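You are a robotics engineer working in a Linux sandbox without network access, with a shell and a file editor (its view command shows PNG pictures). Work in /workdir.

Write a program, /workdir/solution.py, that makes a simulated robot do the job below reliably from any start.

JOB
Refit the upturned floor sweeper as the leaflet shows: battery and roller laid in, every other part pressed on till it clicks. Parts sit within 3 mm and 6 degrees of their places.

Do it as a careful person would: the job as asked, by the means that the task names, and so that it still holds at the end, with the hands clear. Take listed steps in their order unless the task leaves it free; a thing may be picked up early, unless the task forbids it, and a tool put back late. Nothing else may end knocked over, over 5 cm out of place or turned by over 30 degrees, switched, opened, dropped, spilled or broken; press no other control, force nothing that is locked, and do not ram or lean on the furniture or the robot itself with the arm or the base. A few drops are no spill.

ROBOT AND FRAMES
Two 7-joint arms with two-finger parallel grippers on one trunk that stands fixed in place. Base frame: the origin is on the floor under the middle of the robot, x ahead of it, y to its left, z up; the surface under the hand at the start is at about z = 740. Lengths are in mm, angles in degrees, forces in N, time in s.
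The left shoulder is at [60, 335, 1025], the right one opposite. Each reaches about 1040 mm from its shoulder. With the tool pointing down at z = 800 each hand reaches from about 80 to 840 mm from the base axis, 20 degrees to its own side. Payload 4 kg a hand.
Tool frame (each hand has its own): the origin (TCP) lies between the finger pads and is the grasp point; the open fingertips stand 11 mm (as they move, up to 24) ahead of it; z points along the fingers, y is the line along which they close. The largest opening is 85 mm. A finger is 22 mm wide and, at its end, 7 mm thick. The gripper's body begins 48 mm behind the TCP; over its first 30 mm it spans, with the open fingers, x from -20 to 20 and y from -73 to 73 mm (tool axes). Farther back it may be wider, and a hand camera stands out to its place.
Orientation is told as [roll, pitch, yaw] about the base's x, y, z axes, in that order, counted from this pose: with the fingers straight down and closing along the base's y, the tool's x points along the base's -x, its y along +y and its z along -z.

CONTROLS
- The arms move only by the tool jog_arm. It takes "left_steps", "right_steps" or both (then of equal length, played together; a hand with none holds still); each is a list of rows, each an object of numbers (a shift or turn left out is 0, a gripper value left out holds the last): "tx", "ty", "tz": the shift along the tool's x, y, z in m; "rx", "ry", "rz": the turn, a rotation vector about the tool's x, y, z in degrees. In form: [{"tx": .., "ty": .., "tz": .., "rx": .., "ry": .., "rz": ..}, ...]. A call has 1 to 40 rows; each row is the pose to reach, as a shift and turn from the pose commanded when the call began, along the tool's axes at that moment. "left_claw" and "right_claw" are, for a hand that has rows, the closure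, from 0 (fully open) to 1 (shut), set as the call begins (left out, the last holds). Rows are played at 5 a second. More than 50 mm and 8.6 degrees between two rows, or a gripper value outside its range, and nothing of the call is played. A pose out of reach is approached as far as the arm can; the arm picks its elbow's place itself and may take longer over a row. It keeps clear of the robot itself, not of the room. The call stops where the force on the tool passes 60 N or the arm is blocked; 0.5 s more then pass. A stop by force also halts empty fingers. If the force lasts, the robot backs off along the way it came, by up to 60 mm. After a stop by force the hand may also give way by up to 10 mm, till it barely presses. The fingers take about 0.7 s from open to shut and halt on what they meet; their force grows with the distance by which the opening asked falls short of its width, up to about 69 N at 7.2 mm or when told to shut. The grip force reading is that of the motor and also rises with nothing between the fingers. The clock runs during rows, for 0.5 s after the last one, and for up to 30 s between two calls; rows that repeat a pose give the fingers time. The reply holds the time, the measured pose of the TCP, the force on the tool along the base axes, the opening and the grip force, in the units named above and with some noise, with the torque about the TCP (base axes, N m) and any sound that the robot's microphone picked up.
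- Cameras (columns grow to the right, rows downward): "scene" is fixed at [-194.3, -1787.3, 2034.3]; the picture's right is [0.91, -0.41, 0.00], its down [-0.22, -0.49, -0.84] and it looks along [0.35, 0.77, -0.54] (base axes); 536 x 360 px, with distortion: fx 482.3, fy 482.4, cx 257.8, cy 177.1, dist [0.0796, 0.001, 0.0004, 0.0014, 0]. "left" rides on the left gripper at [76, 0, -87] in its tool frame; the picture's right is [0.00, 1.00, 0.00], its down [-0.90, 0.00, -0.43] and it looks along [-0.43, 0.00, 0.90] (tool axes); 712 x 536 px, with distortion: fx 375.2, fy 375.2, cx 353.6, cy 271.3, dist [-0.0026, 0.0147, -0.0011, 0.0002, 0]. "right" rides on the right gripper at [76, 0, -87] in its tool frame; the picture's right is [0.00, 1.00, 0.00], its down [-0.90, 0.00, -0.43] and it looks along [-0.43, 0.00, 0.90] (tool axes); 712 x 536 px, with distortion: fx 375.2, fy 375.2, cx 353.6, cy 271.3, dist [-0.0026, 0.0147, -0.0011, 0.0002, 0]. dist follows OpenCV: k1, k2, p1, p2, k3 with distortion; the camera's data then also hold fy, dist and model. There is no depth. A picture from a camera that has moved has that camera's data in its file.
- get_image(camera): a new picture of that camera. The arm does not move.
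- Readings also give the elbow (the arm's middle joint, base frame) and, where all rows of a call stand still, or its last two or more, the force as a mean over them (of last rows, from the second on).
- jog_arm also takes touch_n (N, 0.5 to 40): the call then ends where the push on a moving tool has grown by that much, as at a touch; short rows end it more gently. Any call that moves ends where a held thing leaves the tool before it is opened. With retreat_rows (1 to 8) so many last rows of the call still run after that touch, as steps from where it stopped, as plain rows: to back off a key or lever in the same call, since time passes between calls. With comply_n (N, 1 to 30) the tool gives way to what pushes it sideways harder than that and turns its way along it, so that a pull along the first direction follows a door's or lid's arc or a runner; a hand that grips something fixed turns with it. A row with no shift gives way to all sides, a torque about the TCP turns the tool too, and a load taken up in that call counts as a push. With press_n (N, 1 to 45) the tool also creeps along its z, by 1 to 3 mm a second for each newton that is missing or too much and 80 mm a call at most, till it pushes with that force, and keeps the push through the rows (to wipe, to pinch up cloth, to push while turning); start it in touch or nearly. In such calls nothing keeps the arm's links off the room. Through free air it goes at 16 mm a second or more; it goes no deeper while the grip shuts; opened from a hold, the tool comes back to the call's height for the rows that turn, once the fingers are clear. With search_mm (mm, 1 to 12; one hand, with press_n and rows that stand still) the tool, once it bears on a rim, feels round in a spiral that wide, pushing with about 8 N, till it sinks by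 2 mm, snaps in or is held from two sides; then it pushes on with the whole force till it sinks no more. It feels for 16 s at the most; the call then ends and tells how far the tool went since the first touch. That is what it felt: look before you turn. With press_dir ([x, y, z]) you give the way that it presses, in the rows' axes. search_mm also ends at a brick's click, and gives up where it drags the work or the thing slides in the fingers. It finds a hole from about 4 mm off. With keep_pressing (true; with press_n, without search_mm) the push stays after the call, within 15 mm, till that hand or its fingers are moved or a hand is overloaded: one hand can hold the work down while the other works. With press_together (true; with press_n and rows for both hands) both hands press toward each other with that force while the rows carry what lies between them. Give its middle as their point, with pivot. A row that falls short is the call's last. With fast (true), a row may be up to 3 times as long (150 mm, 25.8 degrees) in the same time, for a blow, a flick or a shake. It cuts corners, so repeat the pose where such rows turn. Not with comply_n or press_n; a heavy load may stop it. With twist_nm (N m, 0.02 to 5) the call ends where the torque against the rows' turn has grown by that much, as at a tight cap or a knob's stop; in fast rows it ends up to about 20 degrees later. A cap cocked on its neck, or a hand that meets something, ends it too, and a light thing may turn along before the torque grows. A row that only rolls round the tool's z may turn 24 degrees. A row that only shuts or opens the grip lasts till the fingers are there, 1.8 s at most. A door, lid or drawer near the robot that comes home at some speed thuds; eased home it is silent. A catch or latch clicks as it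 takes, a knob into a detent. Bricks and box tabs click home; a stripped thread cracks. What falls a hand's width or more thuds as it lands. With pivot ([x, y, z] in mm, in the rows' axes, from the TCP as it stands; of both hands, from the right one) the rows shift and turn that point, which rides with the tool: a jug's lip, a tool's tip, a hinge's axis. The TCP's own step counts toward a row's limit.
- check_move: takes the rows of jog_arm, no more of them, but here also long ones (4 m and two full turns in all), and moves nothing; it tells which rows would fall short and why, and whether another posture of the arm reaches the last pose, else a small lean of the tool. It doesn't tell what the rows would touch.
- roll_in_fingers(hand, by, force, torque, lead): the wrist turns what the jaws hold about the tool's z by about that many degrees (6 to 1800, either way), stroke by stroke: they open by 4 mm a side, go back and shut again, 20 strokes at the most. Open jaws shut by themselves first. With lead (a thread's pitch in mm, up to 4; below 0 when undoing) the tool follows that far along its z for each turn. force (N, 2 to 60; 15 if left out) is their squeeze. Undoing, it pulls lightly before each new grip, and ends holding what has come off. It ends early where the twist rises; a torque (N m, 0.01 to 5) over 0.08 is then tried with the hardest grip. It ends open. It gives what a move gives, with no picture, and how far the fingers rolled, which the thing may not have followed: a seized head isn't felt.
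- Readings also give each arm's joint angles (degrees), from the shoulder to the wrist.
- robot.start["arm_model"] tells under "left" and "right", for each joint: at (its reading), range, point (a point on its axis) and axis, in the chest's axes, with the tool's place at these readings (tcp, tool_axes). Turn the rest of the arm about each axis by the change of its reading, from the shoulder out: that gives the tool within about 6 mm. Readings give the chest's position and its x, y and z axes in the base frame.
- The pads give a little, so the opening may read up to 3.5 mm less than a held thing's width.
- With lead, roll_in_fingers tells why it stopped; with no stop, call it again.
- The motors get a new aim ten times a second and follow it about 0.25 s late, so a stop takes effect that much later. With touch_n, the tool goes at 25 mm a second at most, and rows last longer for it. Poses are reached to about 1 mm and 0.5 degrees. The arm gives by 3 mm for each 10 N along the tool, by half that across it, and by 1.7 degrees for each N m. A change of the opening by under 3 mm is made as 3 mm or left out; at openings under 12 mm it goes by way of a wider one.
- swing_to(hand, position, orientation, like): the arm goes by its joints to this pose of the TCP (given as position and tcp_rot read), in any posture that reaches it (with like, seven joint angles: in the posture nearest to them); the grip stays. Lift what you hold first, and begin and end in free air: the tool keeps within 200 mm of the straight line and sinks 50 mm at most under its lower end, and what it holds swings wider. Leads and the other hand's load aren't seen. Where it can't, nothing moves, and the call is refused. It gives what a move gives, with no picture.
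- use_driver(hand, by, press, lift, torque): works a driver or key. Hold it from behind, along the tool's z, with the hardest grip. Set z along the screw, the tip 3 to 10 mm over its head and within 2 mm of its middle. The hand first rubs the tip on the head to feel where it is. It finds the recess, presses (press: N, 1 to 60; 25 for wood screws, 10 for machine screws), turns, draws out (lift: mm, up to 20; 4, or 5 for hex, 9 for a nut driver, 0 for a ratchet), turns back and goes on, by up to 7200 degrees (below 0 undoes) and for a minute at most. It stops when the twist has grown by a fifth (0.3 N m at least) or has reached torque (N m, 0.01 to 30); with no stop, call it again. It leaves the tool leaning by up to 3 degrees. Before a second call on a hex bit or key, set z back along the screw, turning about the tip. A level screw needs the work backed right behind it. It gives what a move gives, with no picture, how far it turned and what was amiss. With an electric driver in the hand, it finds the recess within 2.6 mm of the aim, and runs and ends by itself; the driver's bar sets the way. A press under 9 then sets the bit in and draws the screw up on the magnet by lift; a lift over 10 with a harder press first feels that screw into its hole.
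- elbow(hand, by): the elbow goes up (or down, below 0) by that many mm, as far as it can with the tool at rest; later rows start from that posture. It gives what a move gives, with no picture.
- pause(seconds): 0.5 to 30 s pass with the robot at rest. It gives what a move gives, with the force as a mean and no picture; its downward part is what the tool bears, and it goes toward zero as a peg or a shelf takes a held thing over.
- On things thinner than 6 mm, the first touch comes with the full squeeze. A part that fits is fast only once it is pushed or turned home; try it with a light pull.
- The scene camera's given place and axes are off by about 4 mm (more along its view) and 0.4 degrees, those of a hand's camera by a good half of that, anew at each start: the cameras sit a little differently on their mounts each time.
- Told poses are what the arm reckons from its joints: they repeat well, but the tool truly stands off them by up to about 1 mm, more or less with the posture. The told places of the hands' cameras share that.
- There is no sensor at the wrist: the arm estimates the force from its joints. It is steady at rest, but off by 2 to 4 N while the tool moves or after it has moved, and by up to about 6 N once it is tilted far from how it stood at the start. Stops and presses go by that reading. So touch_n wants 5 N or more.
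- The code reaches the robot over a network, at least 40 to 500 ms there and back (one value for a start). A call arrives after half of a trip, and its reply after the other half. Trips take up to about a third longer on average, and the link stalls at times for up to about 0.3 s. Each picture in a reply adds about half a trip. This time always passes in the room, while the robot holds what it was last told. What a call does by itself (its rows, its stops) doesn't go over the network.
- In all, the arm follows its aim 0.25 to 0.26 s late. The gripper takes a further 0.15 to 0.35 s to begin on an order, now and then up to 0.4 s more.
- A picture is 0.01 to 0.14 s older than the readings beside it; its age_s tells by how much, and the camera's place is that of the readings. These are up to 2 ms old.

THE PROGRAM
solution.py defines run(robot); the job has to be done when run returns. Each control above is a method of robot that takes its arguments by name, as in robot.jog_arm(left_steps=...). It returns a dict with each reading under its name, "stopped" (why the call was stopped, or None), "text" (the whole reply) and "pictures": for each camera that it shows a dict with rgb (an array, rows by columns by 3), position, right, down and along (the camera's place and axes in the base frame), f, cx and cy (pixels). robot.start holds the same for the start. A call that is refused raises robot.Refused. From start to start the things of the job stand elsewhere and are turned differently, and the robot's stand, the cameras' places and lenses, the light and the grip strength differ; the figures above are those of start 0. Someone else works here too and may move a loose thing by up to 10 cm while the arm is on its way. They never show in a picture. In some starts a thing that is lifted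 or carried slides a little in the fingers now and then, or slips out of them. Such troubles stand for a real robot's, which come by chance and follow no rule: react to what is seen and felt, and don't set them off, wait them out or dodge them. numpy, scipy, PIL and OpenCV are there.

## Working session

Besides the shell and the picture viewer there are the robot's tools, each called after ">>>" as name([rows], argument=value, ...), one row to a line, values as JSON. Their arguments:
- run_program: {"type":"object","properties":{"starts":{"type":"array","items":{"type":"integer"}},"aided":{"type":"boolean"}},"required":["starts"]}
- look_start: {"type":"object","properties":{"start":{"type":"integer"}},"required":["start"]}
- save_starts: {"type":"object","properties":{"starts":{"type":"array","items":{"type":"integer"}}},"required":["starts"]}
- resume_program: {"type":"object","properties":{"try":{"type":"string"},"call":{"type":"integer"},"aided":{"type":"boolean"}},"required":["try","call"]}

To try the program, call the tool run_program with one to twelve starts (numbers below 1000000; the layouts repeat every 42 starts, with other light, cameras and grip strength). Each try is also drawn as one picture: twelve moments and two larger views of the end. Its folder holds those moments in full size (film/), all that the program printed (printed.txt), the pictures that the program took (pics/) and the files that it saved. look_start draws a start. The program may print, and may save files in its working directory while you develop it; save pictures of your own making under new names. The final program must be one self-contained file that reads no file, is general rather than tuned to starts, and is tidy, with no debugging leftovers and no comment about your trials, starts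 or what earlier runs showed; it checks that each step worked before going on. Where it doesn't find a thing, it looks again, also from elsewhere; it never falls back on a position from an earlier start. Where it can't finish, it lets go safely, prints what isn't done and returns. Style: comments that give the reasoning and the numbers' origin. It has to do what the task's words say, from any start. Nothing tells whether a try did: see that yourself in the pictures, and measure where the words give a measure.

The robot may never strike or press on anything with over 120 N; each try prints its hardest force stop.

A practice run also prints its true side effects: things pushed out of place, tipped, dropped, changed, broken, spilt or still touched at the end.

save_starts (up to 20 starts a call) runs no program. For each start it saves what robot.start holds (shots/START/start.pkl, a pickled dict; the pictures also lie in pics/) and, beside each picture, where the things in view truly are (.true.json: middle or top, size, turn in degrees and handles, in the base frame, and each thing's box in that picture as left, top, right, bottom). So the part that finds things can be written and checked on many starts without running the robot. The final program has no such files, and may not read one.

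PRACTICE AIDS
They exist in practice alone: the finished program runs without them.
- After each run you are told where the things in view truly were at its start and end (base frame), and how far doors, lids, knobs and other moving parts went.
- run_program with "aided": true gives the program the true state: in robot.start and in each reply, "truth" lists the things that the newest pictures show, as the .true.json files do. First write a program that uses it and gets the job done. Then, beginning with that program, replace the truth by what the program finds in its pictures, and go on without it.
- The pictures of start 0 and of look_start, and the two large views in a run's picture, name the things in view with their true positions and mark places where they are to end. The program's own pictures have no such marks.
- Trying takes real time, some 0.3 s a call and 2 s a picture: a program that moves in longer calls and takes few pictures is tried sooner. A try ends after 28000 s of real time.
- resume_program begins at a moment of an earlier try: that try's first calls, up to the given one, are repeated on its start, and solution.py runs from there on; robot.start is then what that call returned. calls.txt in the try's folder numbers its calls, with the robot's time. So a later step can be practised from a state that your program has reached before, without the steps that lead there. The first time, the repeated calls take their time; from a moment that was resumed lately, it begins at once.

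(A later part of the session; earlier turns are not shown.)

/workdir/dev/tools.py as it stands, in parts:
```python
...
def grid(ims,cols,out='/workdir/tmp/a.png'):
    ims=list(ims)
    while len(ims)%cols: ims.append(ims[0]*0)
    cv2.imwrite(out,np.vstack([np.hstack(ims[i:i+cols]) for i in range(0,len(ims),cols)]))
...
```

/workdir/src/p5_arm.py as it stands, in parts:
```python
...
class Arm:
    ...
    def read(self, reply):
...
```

```bash
cd /workdir; ls runs/012_start2 | head -50; sed -n 35,110p runs/012_start2/log.txt | cut -c1-330
```

```text
calls.txt
film
film.png
log.txt
pics
printed.txt
solution.py
v107.pkl
v11.pkl
v112.pkl
v114.pkl
v123.pkl
v128.pkl
v13.pkl
v130.pkl
v16.pkl
v18.pkl
v20.pkl
v22.pkl
v24.pkl
v26.pkl
v29.pkl
v3.pkl
v34.pkl
v40.pkl
v44.pkl
v49.pkl
v5.pkl
v59.pkl
v64.pkl
v66.pkl
v7.pkl
v75.pkl
v80.pkl
v82.pkl
v9.pkl
v91.pkl
v96.pkl
v98.pkl
# found 1 ball castor 0.63 <[798.3, 328.6, 759.9] [136.0, 5.1, -40.5]>
# route battery left 30.00 <[683.2, 225.2, 809.4] [-0.1, -0.9, 179.8]> <[643.0, -17.6, 768.0] [0.0, 0.0, -93.5]>
27 jog_arm r steps=16 t=87.0 p=[379.5, -479.3, 1080.1] r=[-0.2, 0.0, -90.0] F=[-1.2, 0.3, -0.1] w=85.1 el=1443
28 jog_arm l steps=19 t=91.8 p=[684.2, 225.0, 859.4] r=[0.1, -0.4, 179.9] F=[-0.9, -1.3, 0.2] w=85.1 el=1273
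29 get_image l camera=left
# refit battery 0.85 <[682.2, 225.5, 757.9] [-0.2, -0.3, 89.7]> [0.3, 1.1]
30 jog_arm l steps=5 claw=0.41 t=93.5 p=[681.8, 225.2, 839.8] r=[-0.3, 0.0, 179.9] F=[0.0, 0.7, 2.9] w=50.4 el=1269
31 jog_arm l steps=8 touch_n=10 t=95.7 p=[682.7, 225.1, 809.1] r=[-0.2, 0.1, 179.4] F=[-0.7, -0.1, 1.9] w=50.4 el=1257
32 jog_arm l steps=1 claw=1.00 t=97.9 p=[682.5, 225.0, 809.0] r=[-0.3, 0.1, 179.4] F=[0.0, -0.4, 0.2] w=30.1 el=1257
33 jog_arm l steps=12 t=101.4 p=[643.0, -17.8, 871.9] r=[-0.2, 0.1, 176.5] F=[-0.9, 0.3, 1.1] w=30.1 el=1228
34 get_image l camera=left
# held 0.78 [0.4, 0.7, -0.5, -0.4, 0.3, -0.3]
# sweeper 0.85 <[583.6, -14.2, 810.5] [-0.0, 0.1, -93.6]> [0.7, 0.1]
# error [0.2, 0.3, -52.4, 0.2, 0.4, -0.4]
35 jog_arm l steps=4 t=102.9 p=[643.4, -17.4, 866.7] r=[-0.3, -0.4, 176.1] F=[-0.9, -2.7, 1.8] w=30.1 el=1223
36 jog_arm l steps=17 touch_n=8 t=106.9 p=[643.6, -17.6, 819.6] r=[-0.3, -0.4, 176.1] F=[-0.4, -0.8, -0.1] w=30.1 el=1209
# down [-0.2, -0.0, 0.1, 0.0, -0.0, -0.0]
37 jog_arm l steps=1 claw=0.54 t=108.0 p=[643.8, -17.6, 820.1] r=[-0.2, -0.4, 176.1] F=[-2.0, 0.3, 1.1] w=39.2 el=1209
38 jog_arm l steps=3 t=109.2 p=[643.8, -17.5, 855.0] r=[-0.3, -0.3, 176.1] F=[-2.0, 1.0, -0.5] w=39.2 el=1220
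39 jog_arm l steps=2 claw=0.00 t=110.6 p=[643.3, -17.7, 874.6] r=[-0.3, -0.4, 176.1] F=[-1.3, 0.3, 0.1] w=85.1 el=1225
40 get_image l camera=left
# sweeper 0.86 <[583.8, -14.2, 810.5] [-0.0, 0.1, -93.6]> [0.6, 0.1]
# refit battery 0.79 <[643.8, -17.3, 767.3] [-0.2, -0.9, 86.2]> [1.4, 0.9]
# result [-0.6, 0.0, -1.2, 0.2, 0.8, -0.2]
# route battery cover right 11.40 <[692.8, -278.2, 787.2] [-0.3, 0.9, 86.9]> <[643.7, -17.9, 810.0] [0.0, 0.0, -93.6]>
41 jog_arm l steps=23 t=116.5 p=[380.1, 479.9, 1079.5] r=[-0.1, 0.3, 90.0] F=[0.2, -1.4, 0.4] w=85.1 el=1443
42 jog_arm r steps=23 t=122.2 p=[655.7, -301.9, 866.3] r=[0.2, 0.8, 108.7] F=[-0.8, -0.8, 0.0] w=85.1 el=1298
43 jog_arm r steps=5 t=123.8 p=[692.1, -278.0, 837.3] r=[-0.4, 0.9, 87.1] F=[0.3, -1.3, -1.1] w=85.1 el=1254
44 get_image r camera=right
# refit battery cover 0.78 <[693.2, -279.0, 758.1] [0.4, 0.7, -93.1]> [0.6, 1.6]
45 jog_arm r steps=5 claw=0.63 t=125.5 p=[692.7, -279.7, 817.3] r=[-0.5, -0.7, 86.6] F=[0.1, -2.3, -0.3] w=31.2 el=1249
46 jog_arm r steps=7 touch_n=10 t=127.4 p=[693.4, -279.2, 787.4] r=[-0.5, -0.7, 87.1] F=[0.5, -1.6, -0.4] w=31.2 el=1235
47 jog_arm r steps=1 claw=1.00 t=128.8 p=[693.4, -279.1, 787.5] r=[-0.6, -0.7, 87.1] F=[0.4, -1.5, -0.2] w=12.0 el=1235
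48 jog_arm r steps=13 t=132.5 p=[644.1, -18.1, 855.6] r=[0.3, -0.1, 86.4] F=[-1.1, -0.9, 0.9] w=12.0 el=1232
49 get_image r camera=right
# held 0.58 [0.4, 0.3, 0.3, 0.5, -0.1, 0.3]
# sweeper 0.77 <[583.3, -14.1, 810.2] [-0.2, 0.2, -93.6]> [0.6, 0.3]
# error [-0.5, 0.6, -15.8, -0.1, 0.4, 0.3]
50 jog_arm r steps=3 t=133.8 p=[643.5, -17.6, 850.5] r=[0.7, 0.2, 86.4] F=[-1.4, -0.5, 1.6] w=12.0 el=1228
51 jog_arm r steps=5 touch_n=8 t=135.3 p=[644.1, -17.4, 841.2] r=[0.7, -0.2, 86.9] F=[-1.8, -1.6, 3.6] w=12.0 el=1225
# down [-0.3, -0.2, -1.4, -0.0, 0.0, -0.0]
52 jog_arm r steps=8 press_n=30 press_dir=[0.0, -0.0, 1.0] t=137.5 p=[643.4, -17.8, 839.6] r=[0.5, -0.4, 86.9] F=[-12.7, -8.0, 31.0] w=12.0 el=1226 {'heard': 'snap'}
# pressed [0.4, 0.2, 0.2, -0.0, 0.0, -0.0]
53 jog_arm r steps=1 claw=0.75 t=139.5 p=[643.3, -17.8, 839.4] r=[0.5, -0.5, 86.9] F=[-0.4, -1.1, 1.3] w=20.8 el=1227
54 jog_arm r steps=3 t=140.6 p=[645.2, -18.2, 853.0] r=[0.8, -0.1, 86.9] F=[0.2, -0.1, 0.5] w=20.8 el=1228
# TROUBLE the right arm did not get through: None
55 jog_arm r steps=3 t=141.8 p=[645.0, -18.0, 889.3] r=[0.8, -0.1, 86.9] F=[-0.1, -2.1, 1.4] w=20.8 el=1239
56 jog_arm r steps=2 claw=0.00 t=143.2 p=[644.7, -17.7, 909.4] r=[0.8, -0.2, 86.9] F=[-0.5, -2.3, -0.1] w=85.1 el=1243
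# route battery cover right 11.40 <[642.8, -18.2, 839.3] [0.0, 0.5, -93.4]> <[643.1, -17.9, 810.0] [0.0, 0.0, -93.6]>
57 jog_arm r steps=23 t=148.9 p=[643.8, -19.3, 891.1] r=[-0.2, 0.8, -114.6] F=[0.6, 0.4, -0.5] w=85.1 el=1259
58 jog_arm r steps=5 t=150.4 p=[642.1, -17.6, 889.3] r=[0.0, 0.1, -93.7] F=[-1.5, 0.0, 0.7] w=85.1 el=1256
59 get_image r camera=right
# refit battery cover 0.78 <[643.3, -17.3, 810.3] [-1.4, -0.3, -93.2]> [0.9, 1.6]
60 jog_arm r steps=5 claw=0.63 t=152.1 p=[644.5, -17.2, 869.6] r=[-1.2, -0.1, -93.2] F=[-0.4, -0.8, 0.8] w=31.7 el=1241
61 jog_arm r steps=7 touch_n=10 t=154.1 p=[644.7, -17.0, 839.4] r=[-1.5, -0.4, -93.2] F=[-0.2, 1.1, 1.7] w=31.7 el=1229
62 jog_arm r steps=1 claw=1.00 t=155.6 p=[644.0, -17.2, 840.5] r=[-1.7, -0.4, -93.1] F=[-1.9, 1.6, 2.0] w=12.0 el=1229
63 jog_arm r steps=4 t=157.6 p=[643.5, -17.2, 854.9] r=[0.4, 0.1, -93.6] F=[0.1, -2.2, -0.8] w=12.0 el=1247 {'heard': 'pop'}
64 get_image r camera=right
# held 0.52 [-0.9, 0.4, 1.4, -3.0, 0.9, 0.4]
# sweeper 0.76 <[583.3, -14.1, 810.2] [-0.2, 0.0, -93.6]> [0.2, 0.2]
# error [-0.6, 1.0, -13.9, -0.8, 3.6, 0.4]
65 jog_arm r steps=3 t=158.9 p=[645.0, -15.9, 851.9] r=[-3.3, -1.0, -93.5] F=[-0.5, -0.4, -0.3] w=12.0 el=1219
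66 get_image r camera=right
# held 0.50 [0.0, 0.0, -0.0, -0.5, 0.0, -0.1]
# sweeper 0.77 <[583.3, -14.0, 810.2] [-0.3, 0.0, -93.5]> [0.2, 0.3]
# error [0.2, -0.0, -10.9, 0.1, 0.4, 0.2]
67 jog_arm r steps=3 t=160.2 p=[644.9, -16.0, 851.8] r=[-3.3, -1.0, -93.0] F=[-0.6, -0.6, -0.3] w=12.0 el=1219
68 jog_arm r steps=5 touch_n=8 t=161.8 p=[645.2, -16.8, 842.5] r=[-3.7, -0.8, -93.4] F=[-1.4, -0.7, 3.9] w=12.0 el=1215
# down [-0.3, 0.3, -1.7, -0.0, 0.0, 0.0]
69 jog_arm r steps=8 press_n=30 press_dir=[0.0, 0.1, 1.0] t=163.9 p=[645.1, -16.8, 840.4] r=[-3.3, -0.7, -93.3] F=[-13.5, -7.8, 30.2] w=12.0 el=1216 {'heard': 'snap'}
# pressed [-0.2, 0.3, 0.4, -0.0, 0.0, 0.0]
70 jog_arm r steps=1 claw=0.75 t=165.9 p=[644.9, -16.8, 840.3] r=[-3.2, -0.7, -93.3] F=[-0.5, 0.1, 1.3] w=20.8 el=1218
71 jog_arm r steps=3 t=167.1 p=[647.3, -15.7, 854.4] r=[-3.9, -0.6, -93.3] F=[-1.6, 0.1, 1.0] w=20.8 el=1214
# TROUBLE the right arm did not get through: None
72 jog_arm r steps=3 t=168.2 p=[650.1, -15.9, 889.3] r=[-3.9, -0.6, -93.3] F=[-0.9, 1.3, -1.5] w=20.8 el=1217
73 jog_arm r steps=2 claw=0.00 t=169.2 p=[650.4, -15.7, 909.4] r=[-3.9, -0.6, -93.3] F=[-0.5, -0.1, -0.1] w=84.8 el=1217
```

```bash
cd /workdir; sed -n 50,58p runs/012_start2/calls.txt | cut -c1-700; echo; grep -n -A7 -B2 "press_n" runs/012_start5/log.txt | cut -c1-260 | head -60; cat runs/012_start2/printed.txt | head -20
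```

```text
50 133.8 s jog_arm
51 135.3 s jog_arm
52 137.5 s jog_arm
53 139.5 s jog_arm
54 140.6 s jog_arm
55 141.8 s jog_arm
56 143.2 s jog_arm
57 148.9 s jog_arm
58 150.4 s jog_arm

80-54 jog_arm r steps=5 touch_n=8 t=143.6 p=[675.9, 4.4, 847.4] r=[-0.6, 14.1, -90.0] F=[-3.5, -2.1, 6.7] w=12.2 el=1225
81-# down [-1.1, 0.1, -4.8, -0.0, 0.0, -0.0]
82:55 jog_arm r steps=8 press_n=30 press_dir=[-0.2, 0.0, 1.0] t=145.8 p=[675.3, 4.3, 846.1] r=[-0.4, 14.5, -89.8] F=[-11.8, -8.1, 29.7] w=12.2 el=1226
83-# pressed [-0.5, 0.2, -3.5, -0.0, 0.0, -0.0]
84-56 jog_arm r steps=1 claw=0.75 t=147.8 p=[675.1, 4.0, 843.5] r=[-0.6, 14.3, -89.8] F=[-0.9, -0.8, 1.5] w=21.8 el=1225
85-57 jog_arm r steps=3 t=149.2 p=[676.4, -3.6, 856.8] r=[-0.9, 13.7, -89.9] F=[-0.6, 0.5, 0.4] w=21.8 el=1229
86-# TROUBLE the right arm did not get through: None
87-58 jog_arm r steps=3 t=150.4 p=[676.5, -12.0, 890.6] r=[-0.9, 13.7, -89.9] F=[1.1, -0.1, 1.1] w=21.8 el=1242
88-59 jog_arm r steps=2 claw=0.00 t=151.9 p=[676.4, -11.7, 911.3] r=[-0.8, 13.7, -89.9] F=[0.5, -0.5, 1.6] w=85.1 el=1246
89-# route battery cover left 11.40 <[674.8, 14.7, 845.5] [0.0, 14.5, 90.6]> <[674.2, 8.5, 810.0] [0.0, 0.0, -89.6]>
--
108-71 jog_arm l steps=5 touch_n=8 t=174.7 p=[674.5, 15.9, 844.2] r=[1.7, 15.2, 90.2] F=[0.0, -2.8, 3.3] w=12.2 el=1229
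109-# down [-0.2, -0.3, -1.5, -0.0, 0.0, 0.0]
110:72 jog_arm l steps=8 press_n=30 press_dir=[-0.3, -0.0, 1.0] t=176.9 p=[674.6, 16.1, 842.3] r=[1.1, 15.4, 90.0] F=[-10.2, 3.9, 29.2] w=12.2 el=1231 {'heard': 'snap'}
111-# pressed [-0.3, -0.5, 0.4, 0.0, 0.0, 0.0]
112-73 jog_arm l steps=1 claw=0.75 t=178.9 p=[674.5, 16.1, 842.2] r=[1.1, 15.4, 90.0] F=[-1.0, -2.6, 1.2] w=21.8 el=1232
113-74 jog_arm l steps=3 t=180.1 p=[675.1, 25.4, 852.6] r=[1.5, 15.2, 90.1] F=[-0.7, -2.5, 0.8] w=21.8 el=1236
114-# TROUBLE the left arm did not get through: None
115-75 jog_arm l steps=3 t=181.3 p=[676.1, 34.6, 886.6] r=[1.5, 15.3, 90.1] F=[-0.6, -1.2, 0.9] w=21.8 el=1249
116-76 jog_arm l steps=2 claw=0.00 t=182.8 p=[675.9, 34.1, 907.3] r=[1.4, 15.3, 90.1] F=[-1.4, -1.2, 0.1] w=85.1 el=1255
117-# route battery cover left 11.40 <[674.5, 15.9, 841.6] [-0.4, 15.0, 90.0]> <[674.1, 9.2, 810.0] [0.0, 0.0, -89.6]>
--
135-87 jog_arm l steps=5 touch_n=8 t=196.4 p=[674.8, 14.6, 843.2] r=[2.5, 14.9, 91.1] F=[0.0, -1.5, 2.7] w=12.2 el=1224
136-# down [-0.2, 0.4, -1.1, -0.0, -0.0, -0.0]
137:88 jog_arm l steps=8 press_n=30 press_dir=[-0.3, -0.0, 1.0] t=198.6 p=[675.1, 15.1, 841.6] r=[1.9, 15.1, 91.0] F=[-11.1, 4.6, 29.2] w=12.2 el=1226 {'heard': 'snap'}
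138-# pressed [-0.5, -0.1, 0.5, -0.0, 0.0, -0.0]
139-89 jog_arm l steps=1 claw=0.75 t=200.6 p=[674.9, 15.1, 841.4] r=[1.9, 15.0, 91.0] F=[-1.9, -2.1, 0.6] w=21.8 el=1227
140-90 jog_arm l steps=3 t=201.9 p=[675.8, 23.3, 852.2] r=[2.4, 15.2, 91.1] F=[-1.4, -2.6, -0.5] w=21.8 el=1231
141-# TROUBLE the left arm did not get through: None
142-91 jog_arm l steps=3 t=203.2 p=[677.4, 32.6, 887.1] r=[2.3, 15.2, 91.1] F=[-0.8, -1.5, -0.3] w=21.8 el=1243
143-92 jog_arm l steps=2 claw=0.00 t=204.7 p=[677.4, 33.1, 906.7] r=[2.3, 15.3, 91.1] F=[-1.0, -1.6, -0.1] w=85.1 el=1248
144-# route battery cover left 11.40 <[674.8, 15.8, 841.5] [0.1, 14.8, 90.8]> <[674.2, 9.4, 810.0] [0.0, 0.0, -89.5]>
--
157-101 jog_arm l steps=5 touch_n=8 t=216.7 p=[673.8, 16.3, 843.8] r=[1.3, 14.7, 91.0] F=[-0.7, -1.1, 2.1] w=12.2 el=1233
158-# down [-0.2, -0.5, -1.2, -0.0, 0.0, -0.0]
159:102 jog_arm l steps=8 press_n=30 press_dir=[-0.3, -0.0, 1.0] t=218.9 p=[674.1, 15.9, 842.1] r=[0.8, 14.9, 90.8] F=[-11.1, 4.3, 30.4] w=12.2 el=1233 {'heard': 'snap'}
160-# pressed [-0.5, -0.1, 0.5, 0.0, 0.0, -0.0]
161-103 jog_arm l steps=1 claw=0.75 t=220.9 p=[674.0, 15.9, 841.9] r=[0.8, 14.8, 90.8] F=[-0.2, -1.9, -0.1] w=21.8 el=1234
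162-104 jog_arm l steps=3 t=222.1 p=[674.2, 24.8, 852.7] r=[1.5, 14.5, 91.0] F=[-1.2, -0.5, 0.3] w=21.8 el=1237
163-# TROUBLE the left arm did not get through: None
164-105 jog_arm l steps=3 t=223.3 p=[674.5, 33.8, 887.0] r=[1.5, 14.6, 91.0] F=[-0.7, -2.6, -0.2] w=21.8 el=1251
165-106 jog_arm l steps=2 claw=0.00 t=224.8 p=[674.9, 34.0, 907.2] r=[1.4, 14.6, 91.0] F=[-1.3, -1.1, -0.5] w=85.1 el=1255
166-# route battery cover left 11.40 <[674.2, 16.2, 841.5] [-0.2, 14.9, 90.6]> <[673.6, 9.8, 810.0] [0.0, 0.0, -89.4]>
--
184-117 jog_arm l steps=5 touch_n=8 t=238.2 p=[674.1, 16.7, 843.8] r=[2.1, 15.0, 91.1] F=[-0.7, -1.2, 2.6] w=12.2 el=1228
185-# down [-0.3, -0.5, -1.6, -0.0, -0.0, -0.0]
186:118 jog_arm l steps=8 press_n=30 press_dir=[-0.3, -0.0, 1.0] t=240.4 p=[674.5, 16.3, 841.9] r=[1.4, 15.2, 90.9] F=[-11.6, 4.3, 29.5] w=12.2 el=1230 {'heard': 'snap'}
187-# pressed [-0.7, -0.1, 0.3, 0.0, 0.0, -0.0]
188-119 jog_arm l steps=1 claw=0.75 t=242.6 p=[674.4, 16.3, 841.8] r=[1.4, 15.2, 90.9] F=[-0.1, -2.2, 0.6] w=21.8 el=1231
189-120 jog_arm l steps=3 t=243.8 p=[675.5, 25.6, 853.2] r=[1.8, 15.1, 91.0] F=[-1.9, -1.5, 0.6] w=21.8 el=1235
190-# TROUBLE the left arm did not get through: None
191-121 jog_arm l steps=3 t=245.0 p=[676.1, 34.5, 888.1] r=[1.7, 15.1, 91.0] F=[-0.2, -0.9, -0.1] w=21.8 el=1248
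192-122 jog_arm l steps=2 claw=0.00 t=246.5 p=[676.1, 35.0, 907.6] r=[1.8, 15.1, 90.5] F=[-1.8, -1.5, -1.0] w=85.1 el=1252
193-# route battery cover left 11.40 <[674.3, 16.5, 841.5] [-0.2, 15.1, 90.7]> <[673.6, 10.0, 810.0] [0.0, 0.0, -89.3]>
--
206-131 jog_arm l steps=5 touch_n=8 t=258.5 p=[673.6, 16.1, 844.0] r=[1.0, 15.2, 91.0] F=[0.2, -2.7, 1.8] w=12.2 el=1235
207-# down [-0.2, -0.1, -1.7, 0.0, 0.0, -0.0]
208:132 jog_arm l steps=8 press_n=30 press_dir=[-0.3, -0.0, 1.0] t=260.7 p=[673.8, 16.2, 842.0] r=[0.7, 15.1, 91.0] F=[-10.0, 4.3, 30.1] w=12.2 el=1234 {'heard': 'snap'}
209-# pressed [-0.4, -0.2, 0.3, 0.0, 0.0, -0.0]
210-133 jog_arm l steps=1 claw=0.75 t=262.7 p=[673.7, 16.3, 841.9] r=[0.7, 15.1, 91.0] F=[-0.2, -2.1, 1.0] w=21.8 el=1235
Not done: the battery cover would not go into its place
```

```bash
cd /workdir; grep -n -A5 -B2 "press_n" runs/012_start10/log.txt | cut -c1-260 | head -40; cat dev/tools.py
```

```text
101-78 jog_arm r steps=5 touch_n=8 t=208.0 p=[595.8, 61.4, 845.3] r=[-0.1, -1.2, -88.0] F=[-0.6, -0.4, -0.7] w=12.0 el=1235 STOP stopped in row 5 (right hand): the force on the tool changed by as much as was asked; the commanded pose now lies on the row's line
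102-# down [-0.5, -1.3, -5.6, -0.0, -0.0, -0.0]
103:79 jog_arm r steps=8 press_n=30 press_dir=[0.0, 0.0, 1.0] t=210.2 p=[598.0, 63.1, 844.8] r=[0.5, -0.7, -88.0] F=[-9.2, -6.2, 29.5] w=12.0 el=1235
104-# pressed [-2.7, -3.0, -5.1, -0.0, 0.0, -0.0]
105-80 jog_arm r steps=1 claw=0.75 t=211.7 p=[598.1, 63.3, 844.8] r=[0.5, -0.7, -88.0] F=[-1.3, 0.2, 0.3] w=20.8 el=1236
106-81 jog_arm r steps=3 t=213.1 p=[595.7, 62.0, 856.4] r=[-0.1, -1.2, -88.0] F=[1.1, -0.1, 0.8] w=20.8 el=1238
107-# TROUBLE the right arm did not get through: None
108-82 jog_arm r steps=3 t=214.3 p=[596.3, 63.1, 892.0] r=[-0.1, -1.2, -88.0] F=[0.2, -1.3, 0.0] w=20.8 el=1245
--
124-93 jog_arm l steps=5 touch_n=8 t=236.9 p=[595.5, 57.6, 840.6] r=[0.6, 0.1, 91.7] F=[-1.9, 0.1, 2.7] w=12.0 el=1293
125-# down [0.1, 0.5, -1.3, -0.0, 0.0, -0.0]
126:94 jog_arm l steps=8 press_n=30 press_dir=[-0.0, -0.0, 1.0] t=239.0 p=[595.1, 57.5, 838.9] r=[0.4, 0.0, 91.6] F=[-11.1, 5.8, 28.9] w=12.0 el=1292 {'heard': 'snap'}
127-# pressed [0.5, 0.6, 0.4, -0.0, 0.0, 0.0]
128-95 jog_arm l steps=1 claw=0.75 t=241.1 p=[595.1, 57.5, 838.9] r=[0.4, -0.1, 91.6] F=[0.7, 0.3, -0.3] w=20.8 el=1293
129-96 jog_arm l steps=3 t=242.2 p=[596.5, 58.2, 854.7] r=[0.8, 0.2, 91.6] F=[1.8, 1.3, -0.2] w=20.8 el=1297
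130-# TROUBLE the left arm did not get through: None
131-97 jog_arm l steps=3 t=243.4 p=[596.6, 58.2, 889.9] r=[0.8, 0.2, 91.6] F=[0.4, 0.1, 0.3] w=20.8 el=1308
--
151-109 jog_arm l steps=5 touch_n=8 t=258.2 p=[596.2, 57.7, 842.0] r=[2.4, 0.3, 91.7] F=[0.5, 0.4, 3.2] w=12.0 el=1286
152-# down [0.2, 0.6, -1.9, 0.0, 0.0, -0.0]
153:110 jog_arm l steps=8 press_n=30 press_dir=[-0.0, -0.0, 1.0] t=260.3 p=[595.7, 57.7, 839.9] r=[2.2, 0.1, 91.7] F=[-9.0, 5.4, 30.1] w=12.0 el=1286 {'heard': 'snap'}
154-# pressed [0.7, 0.6, 0.2, -0.0, 0.0, -0.0]
155-111 jog_arm l steps=1 claw=0.75 t=262.1 p=[595.6, 57.8, 839.9] r=[2.1, 0.1, 91.7] F=[1.6, 0.4, -0.2] w=20.8 el=1287
156-112 jog_arm l steps=3 t=263.3 p=[597.4, 58.1, 855.5] r=[2.6, 0.3, 91.7] F=[0.3, -1.1, -0.8] w=20.8 el=1290
157-# TROUBLE the left arm did not get through: None
158-113 jog_arm l steps=3 t=264.5 p=[599.3, 58.2, 889.9] r=[2.7, 0.2, 91.7] F=[1.1, 0.1, 0.2] w=20.8 el=1299
--
173-123 jog_arm l steps=5 touch_n=8 t=278.0 p=[595.5, 58.3, 841.4] r=[1.4, -0.2, 91.4] F=[-0.7, 1.7, 4.0] w=12.0 el=1290
174-# down [0.1, 0.2, -1.5, -0.0, 0.0, 0.0]
175:124 jog_arm l steps=8 press_n=30 press_dir=[-0.0, -0.0, 1.0] t=280.1 p=[595.0, 58.2, 839.6] r=[1.1, -0.3, 91.5] F=[-9.9, 6.0, 30.8] w=12.0 el=1289 {'heard': 'snap'}
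176-# pressed [0.6, 0.3, 0.3, -0.0, 0.0, 0.0]
177-125 jog_arm l steps=1 claw=0.75 t=281.9 p=[595.0, 58.2, 839.6] r=[1.1, -0.3, 91.5] F=[1.2, 1.1, -0.3] w=20.8 el=1290
178-126 jog_arm l steps=3 t=283.1 p=[596.3, 58.7, 854.7] r=[1.6, -0.1, 91.5] F=[-1.2, 0.6, -0.3] w=20.8 el=1294
179-# TROUBLE the left arm did not get through: None
180-127 jog_arm l steps=3 t=284.3 p=[597.4, 58.6, 890.5] r=[1.6, -0.1, 91.5] F=[0.3, -0.1, -0.7] w=20.8 el=1304
--
200-139 jog_arm l steps=5 touch_n=8 t=298.9 p=[596.2, 58.8, 841.2] r=[3.4, -0.3, 91.8] F=[0.2, -0.5, 3.0] w=12.0 el=1281
201-# down [0.2, 0.2, -1.7, -0.0, 0.0, 0.0]
202:140 jog_arm l steps=8 press_n=30 press_dir=[0.0, -0.1, 1.0] t=301.1 p=[595.6, 58.6, 839.0] r=[3.1, -0.4, 91.7] F=[-8.9, 4.7, 29.8] w=12.0 el=1281 {'heard': 'snap'}
203-# pressed [0.8, 0.4, 0.5, -0.0, 0.0, 0.0]
import glob,pickle,time,sys,json
for _f in sorted(glob.glob('/workdir/src/p*.py')): exec(compile(open(_f).read(),_f,'exec'))
np.set_printoptions(precision=2,suppress=True,linewidth=160)
def tool_of(d,h): return pose(d[h+'_position'],Rotation.from_euler('xyz',d[h+'_tcp_rot'],degrees=True).as_matrix())@DOWN
STARTS=(2,3,5,7,10,13,14,17,22,27,29,30)
def survey(s,keep=None):
    d=pickle.load(open(f'/workdir/runs/010_start{s}/survey.pkl','rb'))
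    cams={h:Camera(p,t) for h,p,t,w,_ in d[:2]}
    V=[View(p,cams[h],w) for i,(h,p,t,w,_) in enumerate(d) if keep is None or i in keep]
    truth={(x['name'],tuple(x['centre'])):x for e in d for x in (e[4] or [])}
    return V,list(truth.values()),cams
def desc(T): return f"{T[:3,3]} rpy {Rotation.from_matrix(T[:3,:3]).as_euler('xyz',degrees=True)}"
def overlay(model,T,v,blockers=(),size=420,gamma=.7,pad=1.1,match=True):
    c=v.pixels(apply(T,model.middle[None]))[0]; dist=np.linalg.norm(apply(T,model.middle)-v.frame[:3,3])
    r=model.radius*pad*v.focal[0]/dist+6; k=size/2/r
    A=np.array([[k,0,size/2-k*c[0]],[0,k,size/2-k*c[1]]])
    im=cv2.warpAffine((255*v.rgb[...,::-1]**gamma).astype(np.uint8),A,(size,size),flags=cv2.INTER_CUBIC)
    for o in outlines(model,T,[v],blockers):
        o.match(T,2.5); px=v.pixels(apply(T,o.points))*k+A[:,2]
        for p,s,g in zip(px,o.strength,o.gap):
            col=(0,255,0) if s>.4 and abs(g)<.7 else (0,220,255) if s>.4 and abs(g)<1.5 else (0,0,255)
            cv2.circle(im,tuple(int(x) for x in p*16),16,col,-1,cv2.LINE_AA,4)
    return im
def grid(ims,cols,out='/workdir/tmp/a.png'):
    ims=list(ims)
    while len(ims)%cols: ims.append(ims[0]*0)
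    cv2.imwrite(out,np.vstack([np.hstack(ims[i:i+cols]) for i in range(0,len(ims),cols)]))
def note(*a): pass
```

```bash
cd /workdir; cat > solution.py <<'E'
def run(robot):
    def show(r):
        print(r["text"][:900].replace("\n"," | ")); print('--')
    def brief(tag,r):
        print(tag, r["time"], r["right_position"], r["right_tcp_rot"], r["right_contact_force"], r["right_width"], r.get("stopped"), r.get("heard"))
    r=robot.jog_arm(right_steps=[{}]*8, press_n=30); print(r["text"]); print(list(r))
    brief("pause",robot.pause(seconds=0.5))
    brief("pause",robot.pause(seconds=1))
    brief("zero",robot.jog_arm(right_steps=[{}]*3))
    r=robot.jog_arm(right_steps=[{}], right_claw=0.75); brief("open",r); print(r["text"])
    brief("pause",robot.pause(seconds=1))
    brief("zero",robot.jog_arm(right_steps=[{}]*3))
    for i in range(4): brief("up5",robot.jog_arm(right_steps=[{"tz":-0.005}]*3))
E
```

```text
(no output)
```

>>> resume_program(try="012_start2", call=51)

```text
start 2: the program ran to its end; ended at 151 s after 11 calls; force stops 0; side effects: none; picture: runs/013_start2/film.png
truly, at the start (base frame, mm): floor sweeper middle [584.0, -14.0, 775.0], turned -93.0 degrees; battery pack middle [683.0, 225.0, 776.0], turned -90.0 degrees; brush roller middle [488.0, 480.0, 757.0], turned 174.0 degrees; battery cover middle [694.0, -279.0, 761.0], turned -93.0 degrees; roller guard middle [547.0, -374.0, 759.0], turned -3.0 degrees; drive unit middle [439.0, 261.0, 779.0], turned 139.0 degrees; side brush middle [591.0, 225.0, 759.0], turned -90.0 degrees; drive unit middle [487.0, -268.0, 788.0], turned -3.0 degrees; side brush middle [603.0, -274.0, 759.0], turned -93.0 degrees; ball castor middle [796.0, 326.0, 757.0],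 turned 74.0 degrees; roller board middle [580.0, 260.0, 749.0], turned -90.0 degrees; guard board middle [590.0, -314.0, 749.0], turned -93.0 degrees
truly, at the end (base frame, mm): floor sweeper middle [584.0, -14.0, 775.0], turned -93.0 degrees; battery pack middle [644.0, -18.0, 786.0], turned -93.0 degrees; brush roller middle [488.0, 480.0, 757.0], turned 174.0 degrees; battery cover middle [644.0, -18.0, 814.0], turned -93.0 degrees; roller guard middle [547.0, -374.0, 759.0], turned -3.0 degrees; drive unit middle [439.0, 261.0, 779.0], turned 139.0 degrees; side brush middle [591.0, 225.0, 759.0], turned -90.0 degrees; drive unit middle [487.0, -268.0, 788.0], turned -3.0 degrees; side brush middle [603.0, -274.0, 759.0], turned -93.0 degrees; ball castor middle [796.0, 326.0, 757.0], turned 74.0 degrees; sweeper leaflet middle [883.0, -134.0, 873.0], turned -96.0 degrees; roller board middle [580.0, 260.0, 749.0], turned -90.0 degrees; guard board middle [590.0, -314.0, 749.0], turned -93.0 degrees; cat puzzle board middle [620.0, -30.0, 468.0], turned -90.0 degrees
 -5.42, 24.0]
right_moment: [0.0, 0.2, 0.0]
right_width: 12.0
right_finger_force: 61.1
right_joint angles: [37.9, 61.0, 29.8, 48.0, -27.1, 76.6, -108.6]
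right_elbow: [354.9, -107.9, 1226.0]
right joints allow a turn about the tool's z of: [70.0, -310.0]
chest position: [-0.7, -0.0, 1024.8]
chest axes: [[1.0, 0.0, 0.0009], [0.0, 1.0, 0.0001], [-0.0009, -0.0001, 1.0]]
heard: snap
['stopped', 'text', 'time', 'left_position', 'left_tcp_rot', 'left_contact_force', 'left_mean force', 'left_moment', 'left_width', 'left_finger_force', 'left_joint angles', 'left_elbow', 'right_position', 'right_tcp_rot', 'right_contact_force', 'right_mean force', 'right_moment', 'right_width', 'right_finger_force', 'right_joint angles', 'right_elbow', "right joints allow a turn about the tool's z of", 'chest position', 'chest axes', 'heard', 'pictures']
pause 138.5 [643.5, -17.6, 839.7] [0.5, -0.4, 86.9] [-10.2, -6.4, 30.6] 12.0 None None
pause 140.1 [643.6, -17.6, 839.7] [0.5, -0.4, 86.9] [-10.1, -6.4, 30.5] 12.0 None None
zero 141.2 [643.6, -17.6, 839.6] [0.5, -0.4, 86.9] [-10.1, -6.4, 30.6] 12.0 None None
open 143.2 [643.5, -17.6, 839.6] [0.5, -0.4, 86.9] [-0.2, -0.9, 1.6] 21.6 None None
time: 143.2
left_position: [380.0, 479.9, 1079.2]
left_tcp_rot: [-0.1, 0.3, 90.0]
left_contact_force: [-0.7, 0.2, -0.5]
left_mean force: [-0.67, 0.09, -0.36]
left_moment: [0.13, 0.03, 0.09]
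left_width: 85.1
left_finger_force: 0.1
left_joint angles: [-18.0, 5.8, 8.5, 94.2, -1.2, 80.0, 116.6]
left_elbow: [100.1, 349.1, 1443.1]
right_position: [643.5, -17.6, 839.6]
right_tcp_rot: [0.5, -0.4, 86.9]
right_contact_force: [-0.2, -0.9, 1.6]
right_mean force: [-0.1, -0.98, 1.78]
right_moment: [0.12, 0.01, 0.01]
right_width: 21.6
right_finger_force: 0.0
right_joint angles: [38.0, 60.8, 29.7, 48.3, -27.0, 76.4, -108.5]
right_elbow: [353.8, -107.9, 1227.0]
right joints allow a turn about the tool's z of: [70.0, -310.0]
chest position: [0.1, 0.0, 1024.8]
chest axes: [[1.0, 0.0, 0.0], [0.0, 1.0, 0.0], [0.0, 0.0, 1.0]]
pause 144.7 [643.5, -17.6, 839.7] [0.5, -0.4, 86.9] [-0.2, -0.9, 1.6] 21.6 None None
zero 145.9 [643.5, -17.6, 839.7] [0.5, -0.4, 86.9] [-0.3, -0.9, 1.7] 21.6 None None
up5 147.9 [646.8, -17.2, 837.7] [0.0, -0.2, 87.0] [-0.5, -3.0, 17.5] 21.1 None None
up5 149.0 [646.6, -17.2, 837.8] [0.0, -0.1, 87.0] [0.4, -2.8, 11.6] 21.1 None None
up5 150.2 [645.8, -17.2, 838.1] [0.2, -0.1, 87.0] [1.1, -0.9, 5.0] 21.1 None None
up5 151.3 [643.6, -17.8, 839.0] [0.7, 0.0, 87.0] [0.5, -0.8, -0.7] 20.8 None None
```

```bash
cd /workdir; sed -n 60,83p runs/012_start5/log.txt | cut -c1-200; echo; sed -n 60,104p runs/012_start10/log.txt | cut -c1-200
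```

```text
41 jog_arm l steps=23 t=116.9 p=[380.5, 481.3, 1080.1] r=[-0.3, 0.0, 89.9] F=[-1.1, -1.4, -1.6] w=85.1 el=1443
42 jog_arm r steps=25 t=122.9 p=[661.5, -241.9, 865.5] r=[4.7, 12.2, 110.7] F=[-0.4, -1.2, 0.7] w=85.1 el=1271
43 jog_arm r steps=5 t=124.5 p=[696.0, -212.4, 839.9] r=[0.2, 14.4, 90.5] F=[-0.4, -0.8, 1.0] w=85.1 el=1217
44 get_image r camera=right
# refit battery cover 0.82 <[696.5, -227.3, 758.1] [1.4, -0.1, 90.3]> [0.7, 1.3]
45 jog_arm r steps=5 claw=0.63 t=126.8 p=[698.0, -213.1, 818.7] r=[1.6, 14.9, 90.6] F=[-0.7, -0.1, 0.0] w=31.4 el=1199
46 jog_arm r steps=8 touch_n=10 t=129.0 p=[697.6, -221.4, 789.6] r=[1.6, 14.9, 90.6] F=[-1.0, 0.4, -0.6] w=31.4 el=1189
47 jog_arm r steps=1 claw=1.00 t=130.6 p=[697.6, -221.3, 789.6] r=[1.6, 14.9, 90.6] F=[-0.9, 0.4, -0.2] w=12.2 el=1189
48 jog_arm r steps=28 t=137.4 p=[676.3, -20.1, 862.7] r=[-4.2, 11.5, -108.1] F=[-0.1, -1.3, 0.4] w=12.2 el=1239
49 jog_arm r steps=5 t=139.0 p=[672.7, 2.5, 857.6] r=[-0.1, 14.9, -89.8] F=[-0.5, -0.1, 1.8] w=12.2 el=1237
50 get_image r camera=right
# held 0.65 [-1.7, -0.2, 0.1, 0.1, 1.1, -0.2]
# sweeper 0.80 <[614.2, 8.3, 810.5] [-0.3, -0.1, -89.6]> [0.9, 0.3]
# error [1.8, 1.8, -15.2, -1.1, 0.0, -0.1]
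51 jog_arm r steps=4 t=140.6 p=[674.5, 5.2, 852.6] r=[0.2, 14.1, -89.4] F=[-0.4, 0.2, 1.8] w=12.2 el=1232
52 get_image r camera=right
# held 0.65 [-0.0, -0.0, 0.0, -0.4, -0.1, -0.1]
# sweeper 0.80 <[614.2, 8.1, 810.6] [-0.4, -0.2, -89.6]> [0.7, 0.4]
# error [0.2, -0.5, -10.2, -0.3, 0.8, -0.4]
53 jog_arm r steps=3 t=142.0 p=[674.7, 4.6, 853.6] r=[-0.8, 13.8, -90.2] F=[-0.5, 0.0, 1.1] w=12.2 el=1227
54 jog_arm r steps=5 touch_n=8 t=143.6 p=[675.9, 4.4, 847.4] r=[-0.6, 14.1, -90.0] F=[-3.5, -2.1, 6.7] w=12.2 el=1225
# down [-1.1, 0.1, -4.8, -0.0, 0.0, -0.0]
55 jog_arm r steps=8 press_n=30 press_dir=[-0.2, 0.0, 1.0] t=145.8 p=[675.3, 4.3, 846.1] r=[-0.4, 14.5, -89.8] F=[-11.8, -8.1, 29.7] w=12.2 el=1226
# pressed [-0.5, 0.2, -3.5, -0.0, 0.0, -0.0]

# found 1 battery 0.80 <[614.5, 343.0, 757.6] [0.2, -0.4, 93.4]>
# found 2 drive unit 0.79 <[426.8, -180.4, 757.4] [0.1, -0.2, -1.6]> 0.77 <[397.9, 270.7, 778.8] [-36.0, -89.9, -43.3]>
# found 1 battery cover 0.80 <[633.8, -186.2, 757.2] [-1.4, 0.5, -91.6]>
# found 1 ball castor 0.81 <[606.1, 439.3, 758.6] [-0.8, -0.8, -43.4]>
# route battery left 30.00 <[614.8, 342.7, 809.3] [-0.4, -0.2, -176.6]> <[595.4, 58.0, 768.0] [0.0, 0.0, -88.6]>
55 jog_arm r steps=19 t=162.6 p=[380.0, -480.7, 1079.3] r=[0.1, 0.0, -90.3] F=[-0.5, 0.2, -0.3] w=85.2 el=1443
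56 jog_arm l steps=16 t=166.8 p=[614.6, 342.6, 859.1] r=[-0.3, 0.0, -176.8] F=[-0.1, 0.3, 0.9] w=85.2 el=1331
57 get_image l camera=left
# refit battery 0.86 <[614.5, 342.6, 757.5] [-0.3, -0.5, 93.1]> [0.4, 0.6]
58 jog_arm l steps=5 claw=0.41 t=168.6 p=[614.0, 342.0, 839.7] r=[-0.5, 0.3, -176.8] F=[-0.2, -0.5, 1.8] w=50.4 el=1325
59 jog_arm l steps=8 touch_n=10 t=170.7 p=[614.7, 342.2, 808.9] r=[-0.5, 0.2, -176.8] F=[0.1, -0.1, 0.5] w=50.4 el=1311
60 jog_arm l steps=1 claw=1.00 t=172.3 p=[614.8, 342.2, 808.9] r=[-0.5, 0.3, -176.8] F=[0.1, -0.3, 0.8] w=30.0 el=1311
61 jog_arm l steps=13 t=176.0 p=[594.6, 57.7, 871.2] r=[0.2, -0.2, -179.0] F=[-0.9, -0.2, -1.1] w=30.0 el=1305
62 get_image l camera=left
# held 0.75 [-0.7, 0.5, -0.3, -0.5, 0.2, -0.1]
# sweeper 0.84 <[534.7, 56.4, 809.8] [-0.0, 0.1, -88.6]> [0.7, 0.1]
# error [0.8, 0.3, -52.1, 0.7, 0.1, 0.3]
63 jog_arm l steps=4 t=177.5 p=[596.2, 57.4, 866.4] r=[-0.7, -0.1, -178.6] F=[-2.1, -0.5, -1.1] w=30.0 el=1301
64 jog_arm l steps=17 touch_n=8 t=181.5 p=[595.4, 57.8, 819.1] r=[-0.7, 0.0, -178.6] F=[-0.7, 1.2, -0.2] w=30.0 el=1284
# down [0.1, 0.2, 0.1, -0.0, 0.0, -0.0]
65 jog_arm l steps=1 claw=0.54 t=182.7 p=[595.4, 57.9, 819.1] r=[-0.4, -0.5, -178.6] F=[-1.2, 0.7, 0.4] w=39.2 el=1282
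66 jog_arm l steps=3 t=183.8 p=[595.4, 57.7, 855.3] r=[-0.4, -0.4, -178.6] F=[0.0, 0.6, 0.9] w=39.2 el=1297
67 jog_arm l steps=2 claw=0.00 t=185.3 p=[595.4, 58.0, 874.0] r=[-0.5, -0.3, -178.7] F=[-0.1, 0.3, 2.4] w=85.2 el=1304
68 get_image l camera=left
# sweeper 0.83 <[534.9, 56.1, 809.7] [0.0, 0.1, -88.6]> [0.4, 0.1]
# refit battery 0.76 <[594.8, 58.6, 766.9] [-0.3, -0.7, 91.1]> [1.3, 0.8]
# result [-1.0, -0.0, -0.9, 0.2, 0.6, -0.4]
# route battery cover right 11.40 <[634.5, -186.5, 786.7] [-1.4, 0.5, -91.6]> <[594.8, 57.6, 810.0] [0.0, 0.0, -88.6]>
69 jog_arm l steps=21 t=190.8 p=[379.9, 480.0, 1081.1] r=[0.0, 0.0, 90.2] F=[0.9, -2.7, 1.4] w=85.2 el=1443
70 jog_arm r steps=19 t=195.6 p=[634.8, -185.5, 836.6] r=[-1.4, 0.3, -91.4] F=[-1.2, 0.1, 0.5] w=85.2 el=1293
71 get_image r camera=right
# refit battery cover 0.80 <[633.8, -186.8, 757.7] [-0.1, -0.2, -91.7]> [0.7, 1.4]
72 jog_arm r steps=5 claw=0.63 t=197.4 p=[633.9, -187.1, 817.7] r=[-0.3, 0.1, -91.8] F=[-1.7, -0.5, 0.1] w=31.6 el=1291
73 jog_arm r steps=8 touch_n=10 t=199.6 p=[634.4, -186.8, 787.0] r=[-0.2, -0.4, -91.8] F=[-0.2, -1.4, -0.1] w=31.6 el=1276
74 jog_arm r steps=1 claw=1.00 t=200.9 p=[634.4, -186.8, 787.1] r=[-0.2, -0.4, -91.8] F=[0.0, -1.1, -0.3] w=12.0 el=1276
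75 jog_arm r steps=13 t=204.6 p=[594.3, 58.0, 855.6] r=[0.1, 0.2, -88.2] F=[-0.6, -0.2, -0.9] w=12.0 el=1247
76 get_image r camera=right
# held 0.63 [-2.1, 0.5, 1.0, 0.1, 1.5, 0.2]
# sweeper 0.78 <[535.8, 55.7, 809.5] [-0.1, 0.1, -88.6]> [1.2, 0.2]
# error [0.8, 1.1, -15.6, -1.7, 0.2, -0.2]
77 jog_arm r steps=4 t=206.2 p=[595.5, 59.2, 850.8] r=[0.1, -1.3, -88.8] F=[0.2, 0.1, 0.3] w=12.0 el=1239
78 jog_arm r steps=5 touch_n=8 t=208.0 p=[595.8, 61.4, 845.3] r=[-0.1, -1.2, -88.0] F=[-0.6, -0.4, -0.7] w=12.0 el=1235 STOP stopped in row 5 (right hand): the force on the tool changed by as much as 
# down [-0.5, -1.3, -5.6, -0.0, -0.0, -0.0]
79 jog_arm r steps=8 press_n=30 press_dir=[0.0, 0.0, 1.0] t=210.2 p=[598.0, 63.1, 844.8] r=[0.5, -0.7, -88.0] F=[-9.2, -6.2, 29.5] w=12.0 el=1235
# pressed [-2.7, -3.0, -5.1, -0.0, 0.0, -0.0]
```

```bash
cd /workdir; cat > dev/t21.py <<'E'
exec(open('/workdir/dev/tools.py').read())
import sys
def load(run,n,width,cams={}):
    side,p,tr=pickle.load(open(f'/workdir/runs/{run}/v{n}.pkl','rb'))
    return side,p,tr
ims=[]
for run,n in (('012_start10',76),('012_start5',50)):
    side,p,tr=load(run,n,12)
    im=p['rgb'][...,::-1]
    ims.append(im)
grid(ims,2)
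E
OMP_NUM_THREADS=1 python dev/t21.py
```

```text
(no output)
```

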